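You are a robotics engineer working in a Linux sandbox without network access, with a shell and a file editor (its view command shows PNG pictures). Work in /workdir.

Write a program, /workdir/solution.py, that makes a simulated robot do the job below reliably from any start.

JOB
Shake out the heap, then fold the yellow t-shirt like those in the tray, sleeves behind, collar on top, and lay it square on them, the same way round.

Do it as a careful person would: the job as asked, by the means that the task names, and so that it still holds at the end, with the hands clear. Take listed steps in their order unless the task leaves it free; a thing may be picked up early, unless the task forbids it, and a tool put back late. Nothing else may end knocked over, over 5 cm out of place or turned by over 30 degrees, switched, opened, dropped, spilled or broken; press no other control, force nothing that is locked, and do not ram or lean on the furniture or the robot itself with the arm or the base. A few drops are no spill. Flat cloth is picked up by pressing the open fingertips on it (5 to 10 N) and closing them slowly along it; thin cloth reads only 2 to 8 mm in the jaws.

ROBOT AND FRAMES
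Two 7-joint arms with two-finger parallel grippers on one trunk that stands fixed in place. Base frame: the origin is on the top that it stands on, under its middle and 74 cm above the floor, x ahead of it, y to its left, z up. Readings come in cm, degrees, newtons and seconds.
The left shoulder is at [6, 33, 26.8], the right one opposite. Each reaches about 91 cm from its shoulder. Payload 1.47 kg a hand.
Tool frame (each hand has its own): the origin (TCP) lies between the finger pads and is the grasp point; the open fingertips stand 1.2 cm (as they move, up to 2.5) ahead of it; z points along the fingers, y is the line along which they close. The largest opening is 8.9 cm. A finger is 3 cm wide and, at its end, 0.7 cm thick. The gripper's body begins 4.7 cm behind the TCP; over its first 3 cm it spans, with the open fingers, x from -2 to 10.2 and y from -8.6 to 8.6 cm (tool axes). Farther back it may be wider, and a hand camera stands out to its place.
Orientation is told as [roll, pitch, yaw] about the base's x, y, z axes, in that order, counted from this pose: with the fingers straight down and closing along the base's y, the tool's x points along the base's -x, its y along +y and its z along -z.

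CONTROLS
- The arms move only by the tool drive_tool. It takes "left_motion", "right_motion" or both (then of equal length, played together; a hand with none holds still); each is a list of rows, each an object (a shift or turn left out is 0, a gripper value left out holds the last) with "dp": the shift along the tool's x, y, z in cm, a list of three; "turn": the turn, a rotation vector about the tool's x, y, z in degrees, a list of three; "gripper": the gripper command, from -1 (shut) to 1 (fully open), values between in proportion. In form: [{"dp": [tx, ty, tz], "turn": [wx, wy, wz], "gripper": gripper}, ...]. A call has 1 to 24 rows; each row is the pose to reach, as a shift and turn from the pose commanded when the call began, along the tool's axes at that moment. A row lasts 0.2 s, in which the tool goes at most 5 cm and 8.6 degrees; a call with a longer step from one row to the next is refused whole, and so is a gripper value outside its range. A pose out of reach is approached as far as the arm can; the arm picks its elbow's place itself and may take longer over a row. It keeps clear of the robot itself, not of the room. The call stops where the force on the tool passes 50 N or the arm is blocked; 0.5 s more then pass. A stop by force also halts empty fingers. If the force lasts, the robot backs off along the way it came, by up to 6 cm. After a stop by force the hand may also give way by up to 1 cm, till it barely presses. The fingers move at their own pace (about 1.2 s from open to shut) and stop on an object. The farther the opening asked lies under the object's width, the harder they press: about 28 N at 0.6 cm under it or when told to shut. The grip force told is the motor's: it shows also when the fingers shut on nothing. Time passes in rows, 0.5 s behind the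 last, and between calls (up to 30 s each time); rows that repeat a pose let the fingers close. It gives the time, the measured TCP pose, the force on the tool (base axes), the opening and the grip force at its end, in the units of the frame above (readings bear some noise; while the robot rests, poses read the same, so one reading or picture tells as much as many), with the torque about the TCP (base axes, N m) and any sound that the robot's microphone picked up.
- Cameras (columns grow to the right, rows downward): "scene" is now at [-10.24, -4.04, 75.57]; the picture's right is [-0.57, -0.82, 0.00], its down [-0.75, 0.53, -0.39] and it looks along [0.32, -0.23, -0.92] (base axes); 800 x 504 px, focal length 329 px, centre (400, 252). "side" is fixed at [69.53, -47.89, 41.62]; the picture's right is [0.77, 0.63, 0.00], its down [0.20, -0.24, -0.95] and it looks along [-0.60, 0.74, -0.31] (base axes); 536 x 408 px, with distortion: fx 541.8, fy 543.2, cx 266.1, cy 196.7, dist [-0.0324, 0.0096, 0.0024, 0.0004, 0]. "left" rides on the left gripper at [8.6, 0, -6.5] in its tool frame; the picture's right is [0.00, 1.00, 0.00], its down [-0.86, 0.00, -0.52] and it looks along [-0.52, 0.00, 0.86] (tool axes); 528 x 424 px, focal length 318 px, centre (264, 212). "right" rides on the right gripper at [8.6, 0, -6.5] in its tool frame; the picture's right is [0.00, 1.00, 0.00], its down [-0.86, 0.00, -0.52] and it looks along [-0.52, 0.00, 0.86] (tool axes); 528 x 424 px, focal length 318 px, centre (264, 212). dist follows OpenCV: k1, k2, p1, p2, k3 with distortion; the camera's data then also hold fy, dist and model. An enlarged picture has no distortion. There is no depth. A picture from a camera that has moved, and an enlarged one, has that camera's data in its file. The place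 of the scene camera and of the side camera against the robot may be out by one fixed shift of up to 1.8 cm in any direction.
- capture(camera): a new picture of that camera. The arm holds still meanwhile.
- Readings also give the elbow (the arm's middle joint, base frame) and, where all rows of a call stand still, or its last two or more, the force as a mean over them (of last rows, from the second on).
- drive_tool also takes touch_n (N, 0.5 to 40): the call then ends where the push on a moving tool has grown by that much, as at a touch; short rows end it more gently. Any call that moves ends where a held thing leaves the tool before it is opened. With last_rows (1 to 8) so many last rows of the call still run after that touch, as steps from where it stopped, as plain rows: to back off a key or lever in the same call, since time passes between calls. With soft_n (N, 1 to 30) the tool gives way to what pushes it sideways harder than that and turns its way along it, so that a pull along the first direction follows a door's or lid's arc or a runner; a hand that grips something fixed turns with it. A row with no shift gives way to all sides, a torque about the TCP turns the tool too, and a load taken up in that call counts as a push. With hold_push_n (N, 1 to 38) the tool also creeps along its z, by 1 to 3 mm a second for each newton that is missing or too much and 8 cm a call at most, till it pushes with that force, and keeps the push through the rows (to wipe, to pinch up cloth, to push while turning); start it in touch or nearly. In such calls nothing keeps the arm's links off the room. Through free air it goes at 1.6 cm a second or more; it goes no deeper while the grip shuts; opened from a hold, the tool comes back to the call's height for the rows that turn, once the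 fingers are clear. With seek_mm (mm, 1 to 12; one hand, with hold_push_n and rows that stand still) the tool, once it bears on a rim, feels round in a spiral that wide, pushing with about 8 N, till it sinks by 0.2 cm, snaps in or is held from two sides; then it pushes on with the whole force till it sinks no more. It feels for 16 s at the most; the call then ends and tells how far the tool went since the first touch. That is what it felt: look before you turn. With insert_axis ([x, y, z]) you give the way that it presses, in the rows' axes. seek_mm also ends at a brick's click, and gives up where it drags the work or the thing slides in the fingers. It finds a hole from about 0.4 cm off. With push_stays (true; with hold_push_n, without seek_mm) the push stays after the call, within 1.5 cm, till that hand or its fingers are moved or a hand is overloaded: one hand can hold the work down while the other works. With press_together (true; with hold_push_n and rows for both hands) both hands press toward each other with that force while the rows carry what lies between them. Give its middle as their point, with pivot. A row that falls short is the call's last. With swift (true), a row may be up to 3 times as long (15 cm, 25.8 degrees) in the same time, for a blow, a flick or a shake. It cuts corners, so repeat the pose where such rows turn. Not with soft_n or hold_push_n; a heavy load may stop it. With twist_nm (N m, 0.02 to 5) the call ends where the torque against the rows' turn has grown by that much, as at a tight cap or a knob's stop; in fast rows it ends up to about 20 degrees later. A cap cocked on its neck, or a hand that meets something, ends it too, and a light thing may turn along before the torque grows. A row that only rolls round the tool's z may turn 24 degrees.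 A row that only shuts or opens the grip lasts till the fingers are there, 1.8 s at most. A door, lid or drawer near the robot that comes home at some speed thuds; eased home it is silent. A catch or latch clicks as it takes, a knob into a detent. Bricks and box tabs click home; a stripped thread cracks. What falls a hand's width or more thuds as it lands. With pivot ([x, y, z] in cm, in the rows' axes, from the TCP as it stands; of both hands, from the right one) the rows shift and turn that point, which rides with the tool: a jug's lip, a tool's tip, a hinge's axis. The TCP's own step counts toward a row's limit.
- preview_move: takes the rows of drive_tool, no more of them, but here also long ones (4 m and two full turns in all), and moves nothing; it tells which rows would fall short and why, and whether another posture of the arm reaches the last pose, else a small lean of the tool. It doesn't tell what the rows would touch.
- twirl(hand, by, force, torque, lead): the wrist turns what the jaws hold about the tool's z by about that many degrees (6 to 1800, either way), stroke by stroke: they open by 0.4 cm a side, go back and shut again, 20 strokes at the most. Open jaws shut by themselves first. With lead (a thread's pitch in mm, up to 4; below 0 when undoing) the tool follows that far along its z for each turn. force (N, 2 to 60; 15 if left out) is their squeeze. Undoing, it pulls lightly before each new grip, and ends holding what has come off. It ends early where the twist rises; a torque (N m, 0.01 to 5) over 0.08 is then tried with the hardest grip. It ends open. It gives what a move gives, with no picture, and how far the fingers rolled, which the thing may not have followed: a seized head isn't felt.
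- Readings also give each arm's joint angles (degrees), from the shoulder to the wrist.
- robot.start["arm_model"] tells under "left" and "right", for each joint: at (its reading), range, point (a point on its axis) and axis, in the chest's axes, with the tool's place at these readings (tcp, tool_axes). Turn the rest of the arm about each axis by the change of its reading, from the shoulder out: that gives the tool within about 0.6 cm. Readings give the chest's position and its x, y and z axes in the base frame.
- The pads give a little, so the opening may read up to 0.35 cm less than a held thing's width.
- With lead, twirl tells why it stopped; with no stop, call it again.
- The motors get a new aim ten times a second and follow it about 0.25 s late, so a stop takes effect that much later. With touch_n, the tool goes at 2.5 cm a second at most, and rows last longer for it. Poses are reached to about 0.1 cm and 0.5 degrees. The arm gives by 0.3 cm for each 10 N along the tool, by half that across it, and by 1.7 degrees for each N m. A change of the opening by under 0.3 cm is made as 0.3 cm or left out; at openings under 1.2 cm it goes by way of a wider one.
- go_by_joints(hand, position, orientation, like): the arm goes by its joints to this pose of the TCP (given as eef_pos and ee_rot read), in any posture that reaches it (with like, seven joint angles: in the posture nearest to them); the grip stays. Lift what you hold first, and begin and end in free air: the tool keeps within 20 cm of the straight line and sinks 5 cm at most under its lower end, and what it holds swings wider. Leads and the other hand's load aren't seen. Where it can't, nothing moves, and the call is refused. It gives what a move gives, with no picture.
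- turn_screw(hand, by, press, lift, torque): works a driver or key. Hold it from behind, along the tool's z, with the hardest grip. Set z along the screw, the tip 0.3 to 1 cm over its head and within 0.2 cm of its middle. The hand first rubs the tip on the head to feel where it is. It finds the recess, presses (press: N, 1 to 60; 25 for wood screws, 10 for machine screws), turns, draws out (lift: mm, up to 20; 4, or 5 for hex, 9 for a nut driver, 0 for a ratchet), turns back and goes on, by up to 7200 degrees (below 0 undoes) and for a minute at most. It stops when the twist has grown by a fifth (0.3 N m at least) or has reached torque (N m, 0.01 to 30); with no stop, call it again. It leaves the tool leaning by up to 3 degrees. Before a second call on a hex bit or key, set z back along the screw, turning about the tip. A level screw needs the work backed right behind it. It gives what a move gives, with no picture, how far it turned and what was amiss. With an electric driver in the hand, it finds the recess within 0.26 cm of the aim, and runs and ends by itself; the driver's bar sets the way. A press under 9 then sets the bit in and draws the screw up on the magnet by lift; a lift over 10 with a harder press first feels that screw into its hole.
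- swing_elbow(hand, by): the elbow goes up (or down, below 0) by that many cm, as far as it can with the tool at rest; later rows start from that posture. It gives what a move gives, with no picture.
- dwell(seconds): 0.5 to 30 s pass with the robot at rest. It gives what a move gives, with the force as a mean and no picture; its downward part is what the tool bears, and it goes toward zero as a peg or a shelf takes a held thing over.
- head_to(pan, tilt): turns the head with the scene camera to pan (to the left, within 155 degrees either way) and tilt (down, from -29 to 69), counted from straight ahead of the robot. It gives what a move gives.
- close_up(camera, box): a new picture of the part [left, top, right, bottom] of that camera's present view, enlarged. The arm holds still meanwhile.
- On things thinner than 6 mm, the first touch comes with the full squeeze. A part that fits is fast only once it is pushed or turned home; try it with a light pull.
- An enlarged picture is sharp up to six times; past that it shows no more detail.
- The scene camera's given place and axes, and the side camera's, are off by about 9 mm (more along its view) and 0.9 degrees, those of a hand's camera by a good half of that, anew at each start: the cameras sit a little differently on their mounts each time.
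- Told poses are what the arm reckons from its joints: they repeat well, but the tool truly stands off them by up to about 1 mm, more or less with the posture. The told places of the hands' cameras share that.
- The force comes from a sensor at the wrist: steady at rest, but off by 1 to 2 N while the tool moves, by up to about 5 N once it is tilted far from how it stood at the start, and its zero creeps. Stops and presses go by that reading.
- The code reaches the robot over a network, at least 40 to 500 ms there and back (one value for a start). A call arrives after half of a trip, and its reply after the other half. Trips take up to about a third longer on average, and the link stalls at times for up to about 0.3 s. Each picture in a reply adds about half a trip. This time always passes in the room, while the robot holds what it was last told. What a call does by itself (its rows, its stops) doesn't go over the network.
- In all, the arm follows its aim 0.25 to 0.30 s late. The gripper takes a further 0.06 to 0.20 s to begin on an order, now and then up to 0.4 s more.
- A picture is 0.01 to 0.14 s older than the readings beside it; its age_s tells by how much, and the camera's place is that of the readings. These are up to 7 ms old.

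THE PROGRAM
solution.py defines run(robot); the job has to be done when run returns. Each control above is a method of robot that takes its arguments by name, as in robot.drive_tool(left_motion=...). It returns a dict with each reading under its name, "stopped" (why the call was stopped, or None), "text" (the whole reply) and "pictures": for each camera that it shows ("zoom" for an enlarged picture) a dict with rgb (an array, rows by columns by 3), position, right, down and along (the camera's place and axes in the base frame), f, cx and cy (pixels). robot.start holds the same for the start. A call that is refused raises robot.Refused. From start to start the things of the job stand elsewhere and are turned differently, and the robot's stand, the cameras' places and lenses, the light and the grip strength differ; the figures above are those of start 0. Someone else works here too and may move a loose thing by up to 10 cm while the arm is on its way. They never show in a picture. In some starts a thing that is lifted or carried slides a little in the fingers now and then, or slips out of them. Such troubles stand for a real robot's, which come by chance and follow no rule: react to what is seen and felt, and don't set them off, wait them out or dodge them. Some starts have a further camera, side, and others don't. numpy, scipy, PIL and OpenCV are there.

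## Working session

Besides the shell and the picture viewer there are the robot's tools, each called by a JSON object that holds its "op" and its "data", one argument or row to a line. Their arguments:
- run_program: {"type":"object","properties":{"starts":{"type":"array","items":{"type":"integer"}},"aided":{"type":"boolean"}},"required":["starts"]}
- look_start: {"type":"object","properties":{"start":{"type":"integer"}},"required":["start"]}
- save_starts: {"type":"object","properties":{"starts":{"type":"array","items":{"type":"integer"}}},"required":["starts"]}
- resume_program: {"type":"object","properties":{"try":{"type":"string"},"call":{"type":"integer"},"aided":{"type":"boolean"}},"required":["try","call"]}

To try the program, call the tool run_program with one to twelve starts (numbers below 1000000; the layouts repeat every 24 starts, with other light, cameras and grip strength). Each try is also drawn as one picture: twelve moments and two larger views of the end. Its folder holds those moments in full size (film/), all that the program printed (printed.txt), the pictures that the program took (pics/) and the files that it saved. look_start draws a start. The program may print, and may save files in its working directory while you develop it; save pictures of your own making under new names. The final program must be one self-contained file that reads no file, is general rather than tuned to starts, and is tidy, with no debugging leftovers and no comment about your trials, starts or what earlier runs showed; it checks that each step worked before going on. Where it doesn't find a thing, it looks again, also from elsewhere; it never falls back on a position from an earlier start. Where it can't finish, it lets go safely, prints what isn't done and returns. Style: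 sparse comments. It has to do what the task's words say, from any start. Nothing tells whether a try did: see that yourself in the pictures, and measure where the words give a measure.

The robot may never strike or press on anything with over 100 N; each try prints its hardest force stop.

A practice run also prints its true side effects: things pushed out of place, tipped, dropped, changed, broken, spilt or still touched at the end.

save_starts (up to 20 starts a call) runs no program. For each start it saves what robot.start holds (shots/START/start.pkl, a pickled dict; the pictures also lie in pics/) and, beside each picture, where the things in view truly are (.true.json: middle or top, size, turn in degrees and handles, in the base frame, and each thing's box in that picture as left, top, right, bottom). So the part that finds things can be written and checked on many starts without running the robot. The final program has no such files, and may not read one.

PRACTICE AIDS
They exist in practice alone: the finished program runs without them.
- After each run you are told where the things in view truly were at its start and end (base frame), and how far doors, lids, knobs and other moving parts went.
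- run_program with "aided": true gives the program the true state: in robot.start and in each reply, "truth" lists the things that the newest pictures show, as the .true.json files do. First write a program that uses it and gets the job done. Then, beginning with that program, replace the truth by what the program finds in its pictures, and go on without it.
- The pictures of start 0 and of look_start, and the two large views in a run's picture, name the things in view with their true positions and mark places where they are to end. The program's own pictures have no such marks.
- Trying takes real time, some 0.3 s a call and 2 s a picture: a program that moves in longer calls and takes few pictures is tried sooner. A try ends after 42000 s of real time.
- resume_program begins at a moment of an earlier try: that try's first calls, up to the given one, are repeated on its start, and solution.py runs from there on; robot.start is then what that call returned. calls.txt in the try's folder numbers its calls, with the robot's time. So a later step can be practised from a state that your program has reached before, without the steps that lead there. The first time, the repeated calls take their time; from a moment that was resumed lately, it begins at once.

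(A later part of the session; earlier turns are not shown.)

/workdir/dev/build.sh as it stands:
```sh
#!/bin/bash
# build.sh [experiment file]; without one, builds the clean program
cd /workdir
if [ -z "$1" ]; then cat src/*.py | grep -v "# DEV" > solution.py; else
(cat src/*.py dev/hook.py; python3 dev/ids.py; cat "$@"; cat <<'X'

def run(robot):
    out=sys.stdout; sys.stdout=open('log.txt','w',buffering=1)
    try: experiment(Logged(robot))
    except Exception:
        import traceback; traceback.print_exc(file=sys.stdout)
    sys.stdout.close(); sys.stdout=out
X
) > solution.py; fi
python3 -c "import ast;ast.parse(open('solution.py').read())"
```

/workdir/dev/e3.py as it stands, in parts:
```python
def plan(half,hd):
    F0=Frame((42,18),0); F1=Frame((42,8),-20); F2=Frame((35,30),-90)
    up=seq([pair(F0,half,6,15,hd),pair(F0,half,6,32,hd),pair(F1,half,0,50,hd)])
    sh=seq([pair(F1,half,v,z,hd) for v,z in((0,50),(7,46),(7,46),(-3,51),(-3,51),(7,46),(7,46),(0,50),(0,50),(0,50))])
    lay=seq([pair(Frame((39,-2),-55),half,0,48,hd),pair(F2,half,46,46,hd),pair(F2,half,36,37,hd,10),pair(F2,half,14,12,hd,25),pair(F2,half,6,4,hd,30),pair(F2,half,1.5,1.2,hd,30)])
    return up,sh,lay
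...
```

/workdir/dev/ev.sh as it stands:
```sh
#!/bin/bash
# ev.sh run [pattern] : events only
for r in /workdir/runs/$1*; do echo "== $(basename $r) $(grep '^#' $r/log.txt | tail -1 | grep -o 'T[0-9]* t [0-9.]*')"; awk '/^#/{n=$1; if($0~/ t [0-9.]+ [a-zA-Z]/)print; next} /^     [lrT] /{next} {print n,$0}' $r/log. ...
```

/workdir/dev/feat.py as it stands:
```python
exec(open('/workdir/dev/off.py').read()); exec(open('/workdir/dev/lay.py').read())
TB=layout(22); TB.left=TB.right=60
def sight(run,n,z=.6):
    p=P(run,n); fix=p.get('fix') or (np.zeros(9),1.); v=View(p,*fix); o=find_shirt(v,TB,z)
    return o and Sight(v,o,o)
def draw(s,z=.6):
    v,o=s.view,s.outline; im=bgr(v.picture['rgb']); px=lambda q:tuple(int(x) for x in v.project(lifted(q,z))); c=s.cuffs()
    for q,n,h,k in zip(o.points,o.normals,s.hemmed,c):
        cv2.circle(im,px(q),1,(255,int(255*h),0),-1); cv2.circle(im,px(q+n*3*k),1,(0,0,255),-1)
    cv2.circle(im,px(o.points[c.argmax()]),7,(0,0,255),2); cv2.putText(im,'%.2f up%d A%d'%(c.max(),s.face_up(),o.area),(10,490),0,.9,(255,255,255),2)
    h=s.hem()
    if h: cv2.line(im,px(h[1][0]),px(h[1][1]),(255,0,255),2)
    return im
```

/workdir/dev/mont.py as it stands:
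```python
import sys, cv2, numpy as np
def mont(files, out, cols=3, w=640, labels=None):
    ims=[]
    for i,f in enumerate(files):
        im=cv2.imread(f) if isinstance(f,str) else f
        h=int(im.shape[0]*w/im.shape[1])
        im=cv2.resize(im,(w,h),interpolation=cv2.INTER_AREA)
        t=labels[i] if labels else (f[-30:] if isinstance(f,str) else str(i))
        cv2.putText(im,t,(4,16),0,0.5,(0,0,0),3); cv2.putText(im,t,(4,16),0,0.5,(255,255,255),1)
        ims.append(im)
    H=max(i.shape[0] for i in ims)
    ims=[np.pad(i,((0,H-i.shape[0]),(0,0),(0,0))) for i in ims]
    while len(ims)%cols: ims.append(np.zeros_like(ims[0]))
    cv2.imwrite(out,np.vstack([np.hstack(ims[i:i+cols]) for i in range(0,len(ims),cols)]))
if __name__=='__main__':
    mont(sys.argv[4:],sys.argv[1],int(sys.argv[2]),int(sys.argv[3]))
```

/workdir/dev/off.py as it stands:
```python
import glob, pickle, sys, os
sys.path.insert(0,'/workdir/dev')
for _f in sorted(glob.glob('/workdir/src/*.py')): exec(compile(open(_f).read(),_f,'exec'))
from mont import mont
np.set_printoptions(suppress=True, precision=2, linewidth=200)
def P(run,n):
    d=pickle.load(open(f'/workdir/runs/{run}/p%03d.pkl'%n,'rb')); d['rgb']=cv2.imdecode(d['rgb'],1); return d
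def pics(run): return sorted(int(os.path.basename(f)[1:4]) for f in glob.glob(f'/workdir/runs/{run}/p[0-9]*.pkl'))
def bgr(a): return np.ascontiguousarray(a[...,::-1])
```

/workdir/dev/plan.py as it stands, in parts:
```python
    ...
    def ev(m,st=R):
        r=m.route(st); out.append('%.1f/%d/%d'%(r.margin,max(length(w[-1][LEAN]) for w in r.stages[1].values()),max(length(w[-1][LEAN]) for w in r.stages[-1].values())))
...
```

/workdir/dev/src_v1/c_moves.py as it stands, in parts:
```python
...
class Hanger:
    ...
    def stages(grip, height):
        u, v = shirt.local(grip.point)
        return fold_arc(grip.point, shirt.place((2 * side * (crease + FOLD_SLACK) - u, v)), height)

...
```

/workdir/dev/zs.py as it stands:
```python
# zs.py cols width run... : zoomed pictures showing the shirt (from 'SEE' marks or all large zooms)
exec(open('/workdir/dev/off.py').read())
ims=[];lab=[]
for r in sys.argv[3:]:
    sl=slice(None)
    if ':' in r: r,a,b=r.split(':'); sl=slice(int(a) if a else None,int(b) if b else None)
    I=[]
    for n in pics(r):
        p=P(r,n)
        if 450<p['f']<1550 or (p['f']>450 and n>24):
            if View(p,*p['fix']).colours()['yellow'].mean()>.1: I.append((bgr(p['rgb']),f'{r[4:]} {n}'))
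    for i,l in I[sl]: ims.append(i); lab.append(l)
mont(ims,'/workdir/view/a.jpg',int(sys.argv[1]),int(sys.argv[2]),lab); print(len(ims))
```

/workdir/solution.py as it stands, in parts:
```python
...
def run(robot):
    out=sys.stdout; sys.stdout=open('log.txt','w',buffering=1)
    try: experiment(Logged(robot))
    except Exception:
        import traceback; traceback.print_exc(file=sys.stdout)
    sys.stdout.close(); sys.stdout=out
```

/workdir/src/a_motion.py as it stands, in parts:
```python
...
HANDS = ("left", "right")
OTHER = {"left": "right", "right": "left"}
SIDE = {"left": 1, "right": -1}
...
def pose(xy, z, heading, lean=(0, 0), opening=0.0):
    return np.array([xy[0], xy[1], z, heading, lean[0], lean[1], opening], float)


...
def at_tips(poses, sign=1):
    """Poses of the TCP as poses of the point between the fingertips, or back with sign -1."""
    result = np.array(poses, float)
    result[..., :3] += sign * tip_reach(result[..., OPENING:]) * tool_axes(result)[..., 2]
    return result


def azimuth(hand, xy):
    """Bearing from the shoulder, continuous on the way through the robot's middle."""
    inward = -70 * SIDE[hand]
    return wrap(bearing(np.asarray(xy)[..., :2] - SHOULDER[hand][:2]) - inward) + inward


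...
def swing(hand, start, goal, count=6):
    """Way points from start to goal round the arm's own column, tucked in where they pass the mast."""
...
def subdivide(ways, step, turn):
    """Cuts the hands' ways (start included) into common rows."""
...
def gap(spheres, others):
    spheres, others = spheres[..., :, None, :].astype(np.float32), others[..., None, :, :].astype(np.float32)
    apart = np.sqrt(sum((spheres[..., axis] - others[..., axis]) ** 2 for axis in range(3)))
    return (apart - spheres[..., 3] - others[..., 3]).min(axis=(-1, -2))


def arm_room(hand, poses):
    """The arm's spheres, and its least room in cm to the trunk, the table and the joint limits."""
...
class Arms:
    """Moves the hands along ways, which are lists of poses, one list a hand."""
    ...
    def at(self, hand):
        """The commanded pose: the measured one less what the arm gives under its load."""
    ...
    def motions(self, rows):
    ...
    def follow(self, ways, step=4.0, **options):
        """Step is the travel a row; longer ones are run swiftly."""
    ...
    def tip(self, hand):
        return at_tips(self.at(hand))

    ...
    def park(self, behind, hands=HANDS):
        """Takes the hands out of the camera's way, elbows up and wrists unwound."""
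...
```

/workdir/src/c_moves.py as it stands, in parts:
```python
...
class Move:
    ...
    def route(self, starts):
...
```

View /workdir/view/a.jpg

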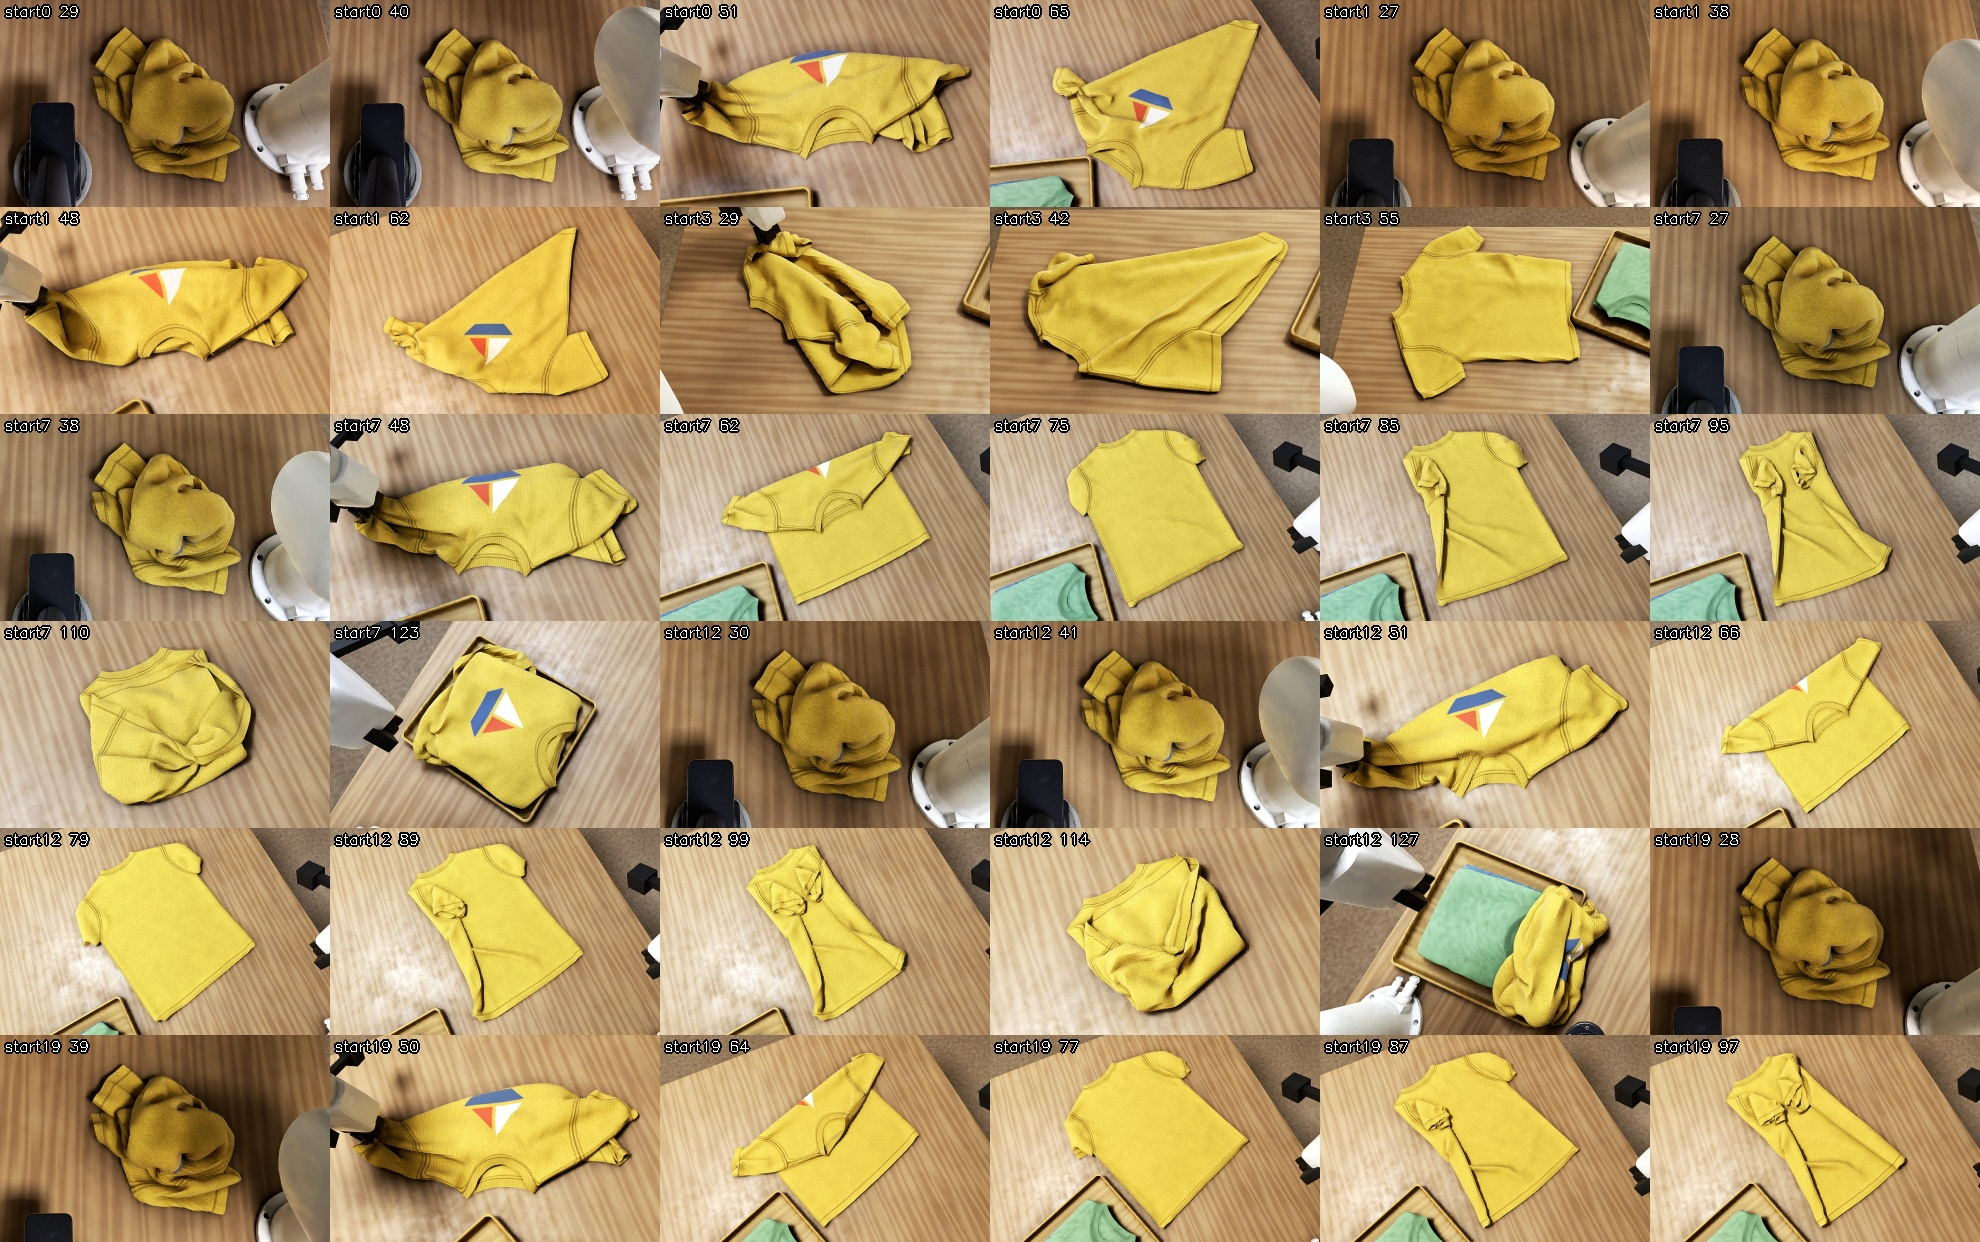

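```bash
cd /workdir && cat > dev/sh.py <<'E'
# sh.py cols width run:n,n run:n  (f prefix = film index)
exec(open('/workdir/dev/off.py').read())
ims=[];lab=[]
for a in sys.argv[3:]:
    r,ns=a.split(':')
    for n in ns.split(','):
        if n[0]=='f': ims.append(sorted(glob.glob(f'/workdir/runs/{r}/film/*'))[int(n[1:])])
        else: n=int(n); n=pics(r)[n] if n<0 else n; ims.append(bgr(P(r,n)['rgb']))
        lab.append(f'{r} {n}')
mont(ims,'/workdir/view/a.jpg',int(sys.argv[1]),int(sys.argv[2]),lab)
E
python3 dev/sh.py 3 620 024_start0:51 024_start1:48 024_start12:79,99,114 024_start19:97; grep -A5 "^#12[0-4]" runs/024_start12/log.txt | cut -c1-190 | grep -v "^--"; grep "^     T" runs/024_start12/log.txt | sed -n 10,20p; grep PV runs/024_start8/log.txt | sed 's/(row [0-9]*://' | awk '{s=$0; k="ok"; if(s~/short by/){match(s,/short by [0-9.]+ cm and [0-9.]+/); k=substr(s,RSTART+9,RLENGTH-9); gsub(/ cm and /,"/",k); k=k (s~/body/?"b":"")}; printf "%s%s %s:%s%s", (NR%5==1? $2 $3" y"$5:""), " |"$4, $6, k, (NR%5==0?"\n":"")}'; grep PV runs/024_start8/log.txt | head -1
```

```text
#120 drive_tool [14] {} T2415 t 249.8  
     l [-55.24, 7.4, 31.32] [-10.9, -2.0, -61.9] [0.0, -0.4, -0.2] 0.68 25.1 [151  31  12  64 -10  75 -80]
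     r [-48.32, -6.12, 31.26] [-9.8, 14.7, -63.5] [0.3, 0.2, -0.5] 0.65 22.0 [143  11  12  95  -4  56  39]
     T [[[-58.7, 7.9, 12.2], [-54.3, -7.8, 18.6], [-53.6, -6.3, 15.3], [-56.3, 3.1, 14.9]], [-51.5, 0.1, 7.3], 0.11, 31.3]
#121 drive_tool [13] {} T2493 t 253.1  
     l [-28.41, -10.02, 31.9] [-13.2, -6.6, -0.1] [1.2, -0.3, -0.4] 0.68 25.1 [138  10  -4  93 -14  73 -44]
     r [-12.3, -11.09, 31.73] [9.5, 15.5, 2.3] [-0.8, 0.0, -0.3] 0.61 21.9 [143 -56 -12 149  -6  69 -45]
     ! left hand out of reach, approached as far as the arm can: row 12 (row 12: the arm would meet the robot's body; short by 0.9 cm and 2.0 degrees)
     T [[[-30.1, -12.9, 12.8], [-14.2, -15.3, 17.7], [-15.6, -14.1, 14.2], [-24.5, -13.3, 15.3]], [-19.6, -10.1, 8.0], 0.11, 31.7]
#122 drive_tool [18] {} T2531 t 255.1  
     l [-26.04, -11.4, 30.22] [-15.5, -6.8, 5.2] [1.4, -0.3, -0.1] 0.68 24.1 [171  11 -43  98  -9  68 -44]
     r [-9.63, -11.39, 29.85] [10.7, 14.7, 6.9] [-0.8, -0.2, -0.3] 0.61 20.7 [142 -61 -15 154  -8  70 -52]
     ! left hand out of reach, approached as far as the arm can: row 2 (row 2: the arm would meet the robot's body; short by 1.1 cm and 2.0 degrees)
     T [[[-27.5, -14.9, 11.2], [-10.8, -15.7, 15.6], [-12.4, -14.6, 12.3], [-22.0, -14.4, 13.7]], [-17.3, -11.2, 6.2], 0.12, 29.8]
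route margin 3.4357690811157227
#123 drive_tool [9] {} T2570 t 258.6  
     l [-25.98, -13.97, 41.13] [-25.8, -11.9, 6.8] [0.4, -0.4, -0.1] 2.58 0.0 [156  12 -25  79 -22  81 -42]
     r [-9.93, -14.12, 40.87] [0.3, -0.2, 5.6] [0.2, 0.0, 0.1] 2.48 0.0 [146 -42  -8 122  -6 100 -47]
     T [[[-28.1, -15.6, 1.1], [-9.7, -15.7, 5.2], [-11.6, -12.7, 4.7], [-22.9, -13.8, 4.6]], [-17.1, -9.5, 2.2], 0.2, 11.3]
#124 drive_tool [6] {'swift': True} T2576 t 261.3  
     l [-20.06, 26.95, 33.83] [-0.2, 0.2, 13.0] [-0.3, 0.0, 0.1] 2.89 0.0 [154 -42   8 134   6  88  -7]
     r [-20.03, -27.01, 34.06] [-0.3, -0.2, -12.7] [0.1, 0.0, 0.0] 3.09 0.1 [146 -43  14 133   9  89 -12]
#125 head_to [] {'pan': -155.0, 'tilt': 69.0} T2584 t 266.3  
#126 capture [] {'camera': 'scene'} T2586 t None  
#127 close_up [] {'camera': 'scene', 'box': [99, 283, 440, 498]} T2587 t None  
     T [[[-53.0, 18.5, 12.0], [-43.9, -9.8, 10.6], [-31.7, -13.1, 38.2], [-42.8, 31.2, 37.1]], [-36.0, 7.7, 26.3], 0.36, 39.1]
     T [[[-32.9, 24.4, 0.3], [-25.8, -6.6, 0.4], [-48.7, -17.2, 2.2], [-56.4, 28.4, 0.2]], [-42.4, 6.0, 1.0], 0.68, 2.8]
     T [[[-32.9, 24.4, 0.3], [-25.9, -6.7, 0.3], [-48.3, -17.6, 2.3], [-56.0, 28.1, 0.5]], [-42.3, 6.0, 0.6], 0.68, 2.3]
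     T [[[-32.9, 24.4, 0.2], [-25.9, -6.7, 0.2], [-48.3, -17.6, 2.3], [-56.0, 28.1, 0.5]], [-42.3, 6.0, 0.6], 0.68, 2.3]
     T [[[-34.9, 23.7, 1.3], [-27.5, -6.8, 0.1], [-48.3, -17.6, 2.3], [-56.0, 28.1, 0.5]], [-42.1, 6.1, 0.6], 0.65, 2.3]
     T [[[-46.6, 21.3, 51.0], [-39.5, -9.2, 49.2], [-43.5, -13.4, 16.1], [-46.9, 20.6, 14.5]], [-45.7, 4.4, 9.0], 0.16, 51.4]
     T [[[-46.2, 21.6, 51.1], [-39.5, -8.7, 49.1], [-42.9, -11.5, 15.4], [-49.9, 22.3, 14.7]], [-44.0, 4.8, 9.1], 0.15, 51.5]
     T [[[-27.3, 25.8, 2.0], [-20.1, -4.6, 1.1], [-50.2, -9.9, 0.1], [-57.5, 19.5, 0.1]], [-64.1, 1.7, 0.2], 0.93, 2.3]
     T [[[-25.6, 26.3, 0.3], [-19.9, -4.2, 0.4], [-50.2, -9.9, 0.1], [-57.5, 19.5, 0.1]], [-64.1, 1.7, 0.2], 0.95, 2.3]
     T [[[-25.6, 26.3, 0.3], [-19.9, -4.2, 0.4], [-50.2, -9.9, 0.1], [-57.5, 19.5, 0.1]], [-64.1, 1.7, 0.2], 0.95, 2.1]
     T [[[-25.6, 26.3, 0.3], [-19.9, -4.2, 0.4], [-50.2, -9.7, 0.1], [-57.5, 19.5, 0.1]], [-64.1, 1.7, 0.2], 0.94, 2.1]
(0,0) y-24 |-20 -2.5:ok |-24 -2.0:ok |-28 -0.7:ok |-32 1.4:ok |-36 0.9:ok
(0,0) y-28 |-20 -4.7:1.2/1.0b |-24 -2.9:0.9/1.0b |-28 -0.9:0.8/1.0b |-32 -0.1:2.3/3.0b |-36 -2.3:4.4/5.0b
(0,0) y-32 |-20 -5.1:6.7/5.0b |-24 -2.9:5.4/5.0b |-28 -1.6:5.4/5.0b |-32 -3.5:1.0/1.0b |-36 -5.6:1.0/1.0
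(0,0) y-36 |-20 -4.2:4.2/3.0b |-24 -3.5:2.8/2.0b |-28 -5.2:3.7/3.0b |-32 -7.0:4.7/4.0 |-36 -9.0:6.8/6.0
(-10,5) y-24 |-20 -0.9:ok |-24 -0.1:ok |-28 1.6:ok |-32 2.4:ok |-36 -0.2:ok
(-10,5) y-28 |-20 -2.9:ok |-24 -0.7:ok |-28 1.5:ok |-32 -0.8:1.2/1.0 |-36 -3.2:5.3/7.0
(-10,5) y-32 |-20 -3.0:0.9/1.0b |-24 -0.7:2.3/2.0b |-28 -1.9:4.3/4.0b |-32 -4.0:1.0/1.0 |-36 -6.4:1.9/2.0
(-10,5) y-36 |-20 -2.8:0.8/1.0b |-24 -3.4:1.0/1.0b |-28 -5.3:3.5/3.0b |-32 -7.4:5.8/5.0b |-36 -9.6:1.0/1.0b
(-15,12) y-24 |-20 0.1:ok |-24 1.4:ok |-28 3.0:ok |-32 3.4:ok |-36 0.8:ok
(-15,12) y-28 |-20 -1.4:ok |-24 0.3:ok |-28 2.8:ok |-32 0.4:ok |-36 -2.1:3.2/5.0
(-15,12) y-32 |-20 -1.7:ok |-24 0.3:ok |-28 -0.4:1.1/1.0b |-32 -2.7:5.0/6.0 |-36 -5.2:1.0/1.0b
(-15,12) y-36 |-20 -1.6:2.0/2.0b |-24 -1.6:4.7/5.0b |-28 -3.7:1.1/1.0b |-32 -5.9:4.3/5.0b |-36 -8.3:6.7/8.0b
(-22,20) y-24 |-20 1.9:ok |-24 3.2:ok |-28 4.9:ok |-32 3.9:ok |-36 1.1:ok
(-22,20) y-28 |-20 0.3:ok |-24 2.1:ok |-28 3.7:ok |-32 1.1:ok |-36 -1.6:2.0/4.0
(-22,20) y-32 |-20 -0.3:ok |-24 1.9:ok |-28 0.7:ok |-32 -1.8:3.0/5.0 |-36 -4.5:7.4/12.0
(-22,20) y-36 |-20 -0.4:ok |-24 -0.2:ok |-28 -2.5:4.8/7.0 |-32 -4.9:2.3/3.0 |-36 -7.4:6.5/10.0b
(-8,25) y-24 |-20 -2.0:ok |-24 0.4:ok |-28 3.1:ok |-32 4.3:ok |-36 6.0:ok
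(-8,25) y-28 |-20 -2.2:ok |-24 0.4:ok |-28 1.4:ok |-32 3.2:ok |-36 4.2:ok
(-8,25) y-32 |-20 -2.3:ok |-24 -1.3:ok |-28 0.7:ok |-32 2.9:ok |-36 1.3:ok
(-8,25) y-36 |-20 -3.3:ok |-24 -1.8:ok |-28 0.4:ok |-32 0.6:ok |-36 -1.8:3.3/4.0
(-30,5) y-24 |-20 2.3:ok |-24 1.6:ok |-28 -1.0:1.1/2.0 |-32 -3.7:5.7/12.0b |-36 -6.5:1.6/4.0
(-30,5) y-28 |-20 0.8:ok |-24 -1.5:3.0/5.0b |-28 -4.0:7.4/12.0 |-32 -6.6:2.1/4.0 |-36 -9.3:5.4/10.0b
(-30,5) y-32 |-20 -2.5:6.2/8.0b |-24 -4.7:2.3/3.0 |-28 -7.1:5.3/8.0 |-32 -9.6:1.0/2.0 |-36 -12.2:7.6/12.0b
(-30,5) y-36 |-20 -5.9:5.5/7.0 |-24 -8.0:6.7/9.0 |-28 -10.3:1.2/2.0 |-32 -12.7:4.6/7.0b |-36 -15.2:5.5/8.0b
PV (0, 0) -20 -24 -2.5 every row is in reach
```

View /workdir/view/a.jpg

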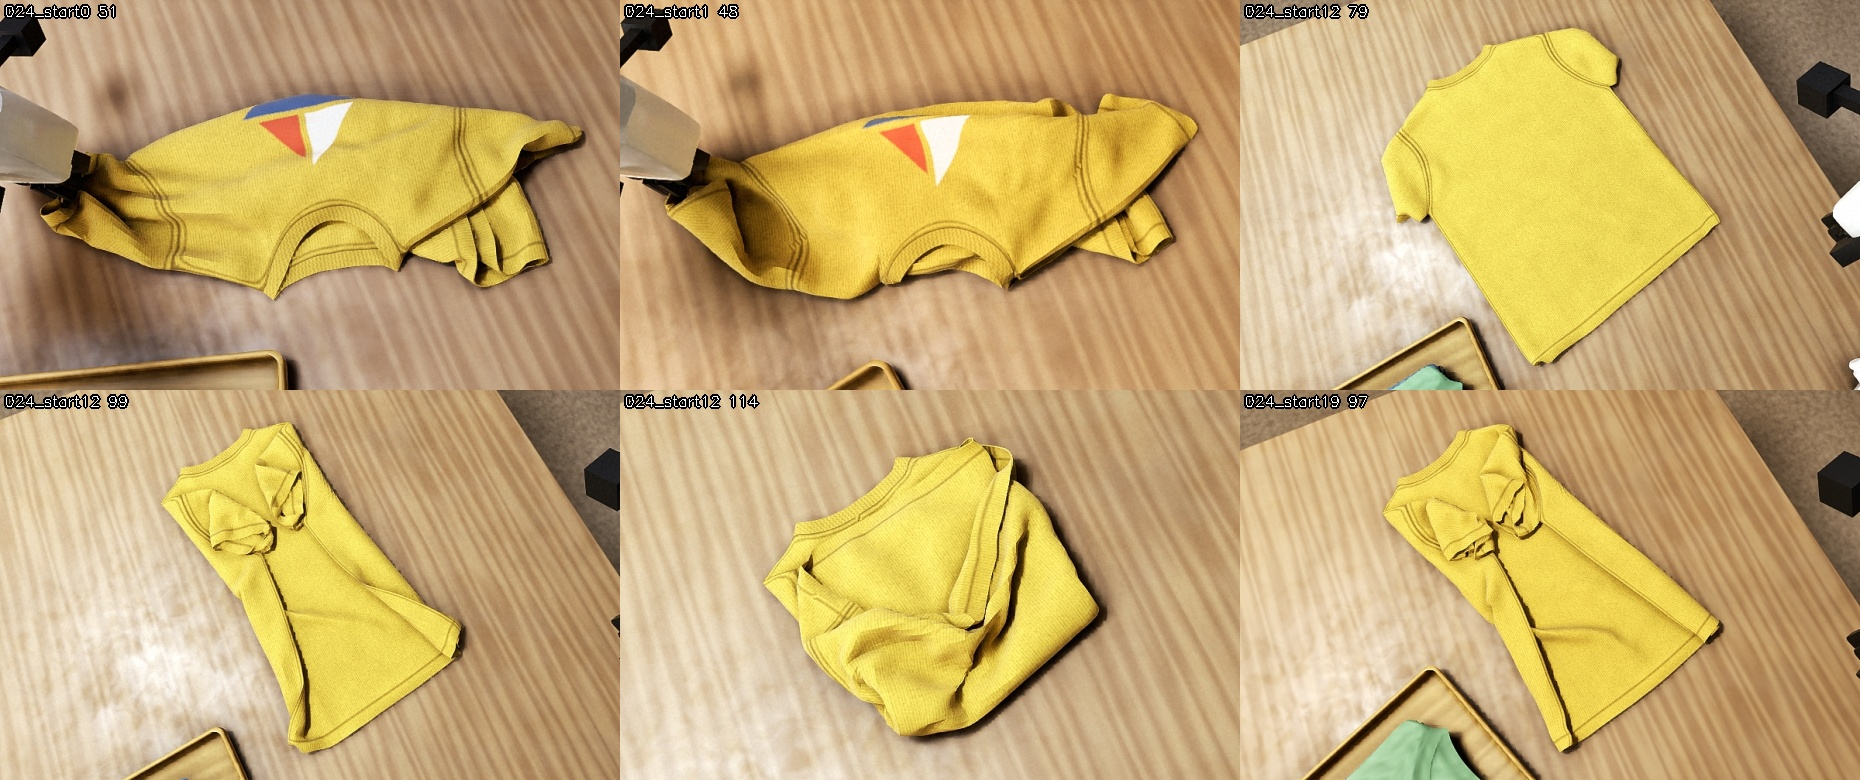

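```bash
cd /workdir
cat > /tmp/a.py <<'E'
exec(open('/workdir/dev/feat.py').read())
L=[('024_start3',20),('024_start22',20),('024_start1',38),('024_start19',50),('024_start7',48),('024_start0',65)]
mont([draw(sight(r,n)) for r,n in L],'/workdir/view/a.jpg',3,600,[str(x) for x in L])
E
python3 /tmp/a.py; cat > dev/e11.py <<'E'
def experiment(robot):
    import re
    a=Arms(robot); a.park(False); a.park(True)
    def pv(h,p):
        t=robot.r.preview_move(**a.motions(subdivide({h:[a.at(h),p]},8,20)))['text']; m=re.search(r'short by ([0-9.]+)',t); S=arm_room(h,p[None])
        if m and not hasattr(pv,'x'): pv.x=print(t)
        return '%.1f,%.0f:%s'%(S[1][0],gap(S[0],arm_room(OTHER[h],a.at(OTHER[h])[None])[0])[0],('X'+m[1]+'b'*('body' in t)) if m else 'ok')
    for left in((-20,50,40),(-52,30,3)):
        a.follow(a.route({h:swing(h,a.tip(h),pose(t,t[2],180*-SIDE[h])) for h,t in {'left':left,'right':(-28,5,8)}.items()}).stages[0],6)
        for lean in((0,0),(-9,-4),(-18,-4),(-8,-15)):
            for y in(20,24,28): print('PV',lean,y,*[pv('right',at_tips(pose((x,y),1,180,lean),-1)) for x in(-20,-24,-28,-32)])
    for h in HANDS:
        a.park(True); o=OTHER[h]
        a.follow(a.route({k:swing(k,a.tip(k),pose(t,t[2],azimuth(k,t))) for k,t in {o:(-15,42*SIDE[o],30),h:(-35,0,30)}.items()}).stages[0],6)
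        for z in(29,48):
            for y in(0,10,20): print('PV',h,z,y,*[pv(h,at_tips(pose((x,-y*SIDE[h]),z,-SIDE[h]*150),-1)) for x in(-12,-16,-20,-24,-28,-32)])
E
dev/build.sh dev/e11.py
```

```text
(no output)
```

{"op": "run_program", "data": {
  "starts": [8],
  "aided": true
}}

```text
start 8: the program ran to its end; ended at 125 s after 180 calls; force stops 0; side effects: none; picture: runs/025_start8/film.png
truly, at the start (base frame, cm): yellow t-shirt middle [14.1, -15.7, 3.2], its own corners (two of the hem, then the upper outer ends) [[14.5, -23.6, 0.1], [13.6, -16.4, 0.1], [23.9, -10.8, 0.1], [6.4, -21.2, 0.1]], the middle of its top edge [16.3, -7.3, 0.5], 20% lying open
truly, at the end (base frame, cm): yellow t-shirt middle [14.1, -15.7, 3.2], its own corners (two of the hem, then the upper outer ends) [[14.5, -23.6, 0.1], [13.6, -16.4, 0.1], [23.9, -10.8, 0.1], [6.4, -21.2, 0.1]], the middle of its top edge [16.3, -7.3, 0.5], 20% lying open; folded green t-shirt middle [-19.6, -21.9, 3.6], turned 3.0 degrees; folded blue t-shirt middle [-20.1, -21.9, 1.5], turned 1.0 degrees; clothes tray middle [-19.9, -22.2, 1.3], turned -88.0 degrees
```

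```bash
cd /workdir && grep -v "^#\|^     [lrT] " runs/025_start8/log.txt | cut -c1-400; grep -A3 "^#73" runs/024_start19/log.txt | cut -c1-200; grep -A1 "^#2[56]" runs/024_start22/log.txt | cut -c1-150
```

```text
right hand would fall short: row 3 (row 3: the arm would meet the robot's body; short by 2.8 cm and 0.0 degrees; another posture of the arm reaches the last pose)
PV (0, 0) 20 -2.5,20:X2.8b -0.4,21:ok 0.7,22:ok 2.5,23:ok
PV (0, 0) 24 -2.9,18:X6.0b -1.8,18:ok -0.1,19:ok 1.8,20:ok
PV (0, 0) 28 -4.6,15:X1.1b -2.8,15:ok -0.3,16:X2.0b 0.2,18:X2.9b
PV (-9, -4) 20 -0.4,22:ok 0.9,23:ok 2.5,24:ok 4.6,26:ok
PV (-9, -4) 24 -1.7,19:ok -0.0,20:ok 1.8,22:ok 2.6,24:ok
PV (-9, -4) 28 -2.8,17:ok -0.8,18:ok 1.7,19:X1.0b -0.6,21:X1.9b
PV (-18, -4) 20 0.7,24:ok 2.4,25:ok 4.6,27:ok 2.9,28:ok
PV (-18, -4) 24 -0.1,21:ok 1.8,22:ok 2.4,24:ok -0.1,26:ok
PV (-18, -4) 28 -0.8,19:ok 1.5,20:ok -0.8,22:X1.9b -3.2,24:X3.1
PV (-8, -15) 20 -0.8,27:ok 1.6,27:ok 3.3,29:ok 4.8,30:ok
PV (-8, -15) 24 -1.3,24:ok 0.6,24:ok 2.1,26:ok 4.2,27:ok
PV (-8, -15) 28 -1.9,21:ok -0.4,22:ok 1.3,23:ok 3.6,24:ok
PV (0, 0) 20 -2.5,8:X2.8b -0.4,6:ok 0.7,5:ok 2.5,3:ok
PV (0, 0) 24 -2.9,6:X6.0b -1.8,4:ok -0.1,3:ok 1.8,0:ok
PV (0, 0) 28 -4.6,4:X2.0b -2.8,2:ok -0.3,1:X2.0b 0.2,-2:X2.9b
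PV (-9, -4) 20 -0.4,8:ok 0.9,6:ok 2.5,5:ok 4.6,4:ok
PV (-9, -4) 24 -1.7,5:ok -0.0,4:ok 1.8,2:ok 2.6,1:ok
PV (-9, -4) 28 -2.8,3:ok -0.8,2:ok 1.7,-1:X1.0b -0.6,-2:X2.0
PV (-18, -4) 20 0.7,7:ok 2.4,5:ok 4.6,4:ok 2.9,3:X2.9
PV (-18, -4) 24 -0.1,4:ok 1.8,2:ok 2.4,1:ok -0.1,-1:X0.3
PV (-18, -4) 28 -0.8,2:ok 1.5,-0:ok -0.8,-1:X1.9b -3.2,-4:X5.0
PV (-8, -15) 20 -0.8,12:ok 1.6,11:ok 3.3,10:ok 4.8,8:ok
PV (-8, -15) 24 -1.3,9:ok 0.6,8:ok 2.1,6:ok 4.2,5:ok
PV (-8, -15) 28 -1.9,6:ok -0.4,5:ok 1.3,3:ok 3.6,2:ok
PV left 29 0 -3.6,23:X5.8b -0.4,24:X3.2b 1.4,24:X5.5b 4.1,25:ok 6.2,26:ok 7.8,28:ok
PV left 29 10 -4.4,13:X1.3b -2.8,14:X2.4b -2.5,14:X6.0b -0.6,15:X1.2b 2.1,17:X5.1b 3.8,19:ok
PV left 29 20 -2.3,4:X1.9b -3.3,4:X2.2b -4.2,5:X6.2b -3.2,6:X6.5b -0.6,8:X2.1b -0.1,11:X1.0b
PV left 48 0 -11.7,21:X0.3b -9.9,22:X5.9b -7.0,22:X8.1b -5.3,23:X5.7b -2.5,24:X1.1b -0.0,25:ok
PV left 48 10 -8.5,11:X2.7b -10.1,12:X1.9b -8.8,12:X1.1b -6.2,13:X7.8b -4.7,15:X6.1b -4.9,17:X1.0b
PV left 48 20 -3.9,2:X2.4b -4.9,2:X6.6b -6.1,3:X1.0b -7.4,4:X7.1b -9.0,7:X3.2b -10.7,10:X5.8
PV right 29 0 -3.6,23:X4.8b -0.4,24:X2.1b 1.4,24:X4.6b 4.1,25:ok 6.2,26:ok 7.8,28:ok
PV right 29 10 -4.4,13:X1.3b -2.8,14:X2.4b -2.5,14:X6.0b -0.6,15:X1.2b 2.1,17:X5.1b 3.8,19:ok
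PV right 29 20 -2.3,4:X1.9b -3.3,4:X2.3b -4.2,4:X6.3b -3.2,6:X7.6b -0.6,8:X1.0b -0.1,11:X1.0b
PV right 48 0 -11.7,21:X7.4b -9.9,22:X5.7b -7.0,22:X7.7b -5.3,22:X5.5b -2.5,24:X0.9b -0.0,25:ok
PV right 48 10 -8.5,11:X2.6b -10.1,12:X1.9b -8.8,12:X1.1b -6.2,13:X1.0b -4.7,15:X6.0b -4.9,17:X1.1b
PV right 48 20 -3.9,2:X1.2b -4.9,2:X6.6b -6.1,2:X1.0b -7.4,4:X7.1b -9.0,7:X3.5b -10.7,10:X5.8
#73 drive_tool [7] {} T1536 t 127.5  
     l [-28.7, 30.23, 14.53] [-0.3, -0.1, -71.2] [-0.4, -0.5, 0.3] 2.16 0.0 [140 -21  35 149  15  49 -88]
     r [-20.58, 3.47, 12.46] [8.2, 3.8, -71.2] [0.0, -0.4, -0.2] 2.21 0.2 [160   5 -31 130  -9  45  27]
     ! right hand out of reach, approached as far as the arm can: row 7 (row 7: the arm would meet the robot's body; short by 1.9 cm and 0.0 degrees)
#25 drive_tool [8] {'hold_push_n': 6} T240 t 34.9  
     l [66.83, -13.47, 3.02] [4.2, 27.6, 140.3] [1.0, 0.8, 5.4] 0.17 25.2 [ 24  59  17  73 -15  23   2]
--
#26 drive_tool [22] {'swift': True} T334 t 38.8 stopped in row 16 (left hand): the held thing left the tool; the commanded pose is now the measured on
     l [59.68, -13.29, 58.59] [-55.7, 27.4, 77.4] [0.0, -0.1, -0.2] 0.0 20.5 [ 32  15  15  69 -25  39 -33]
```

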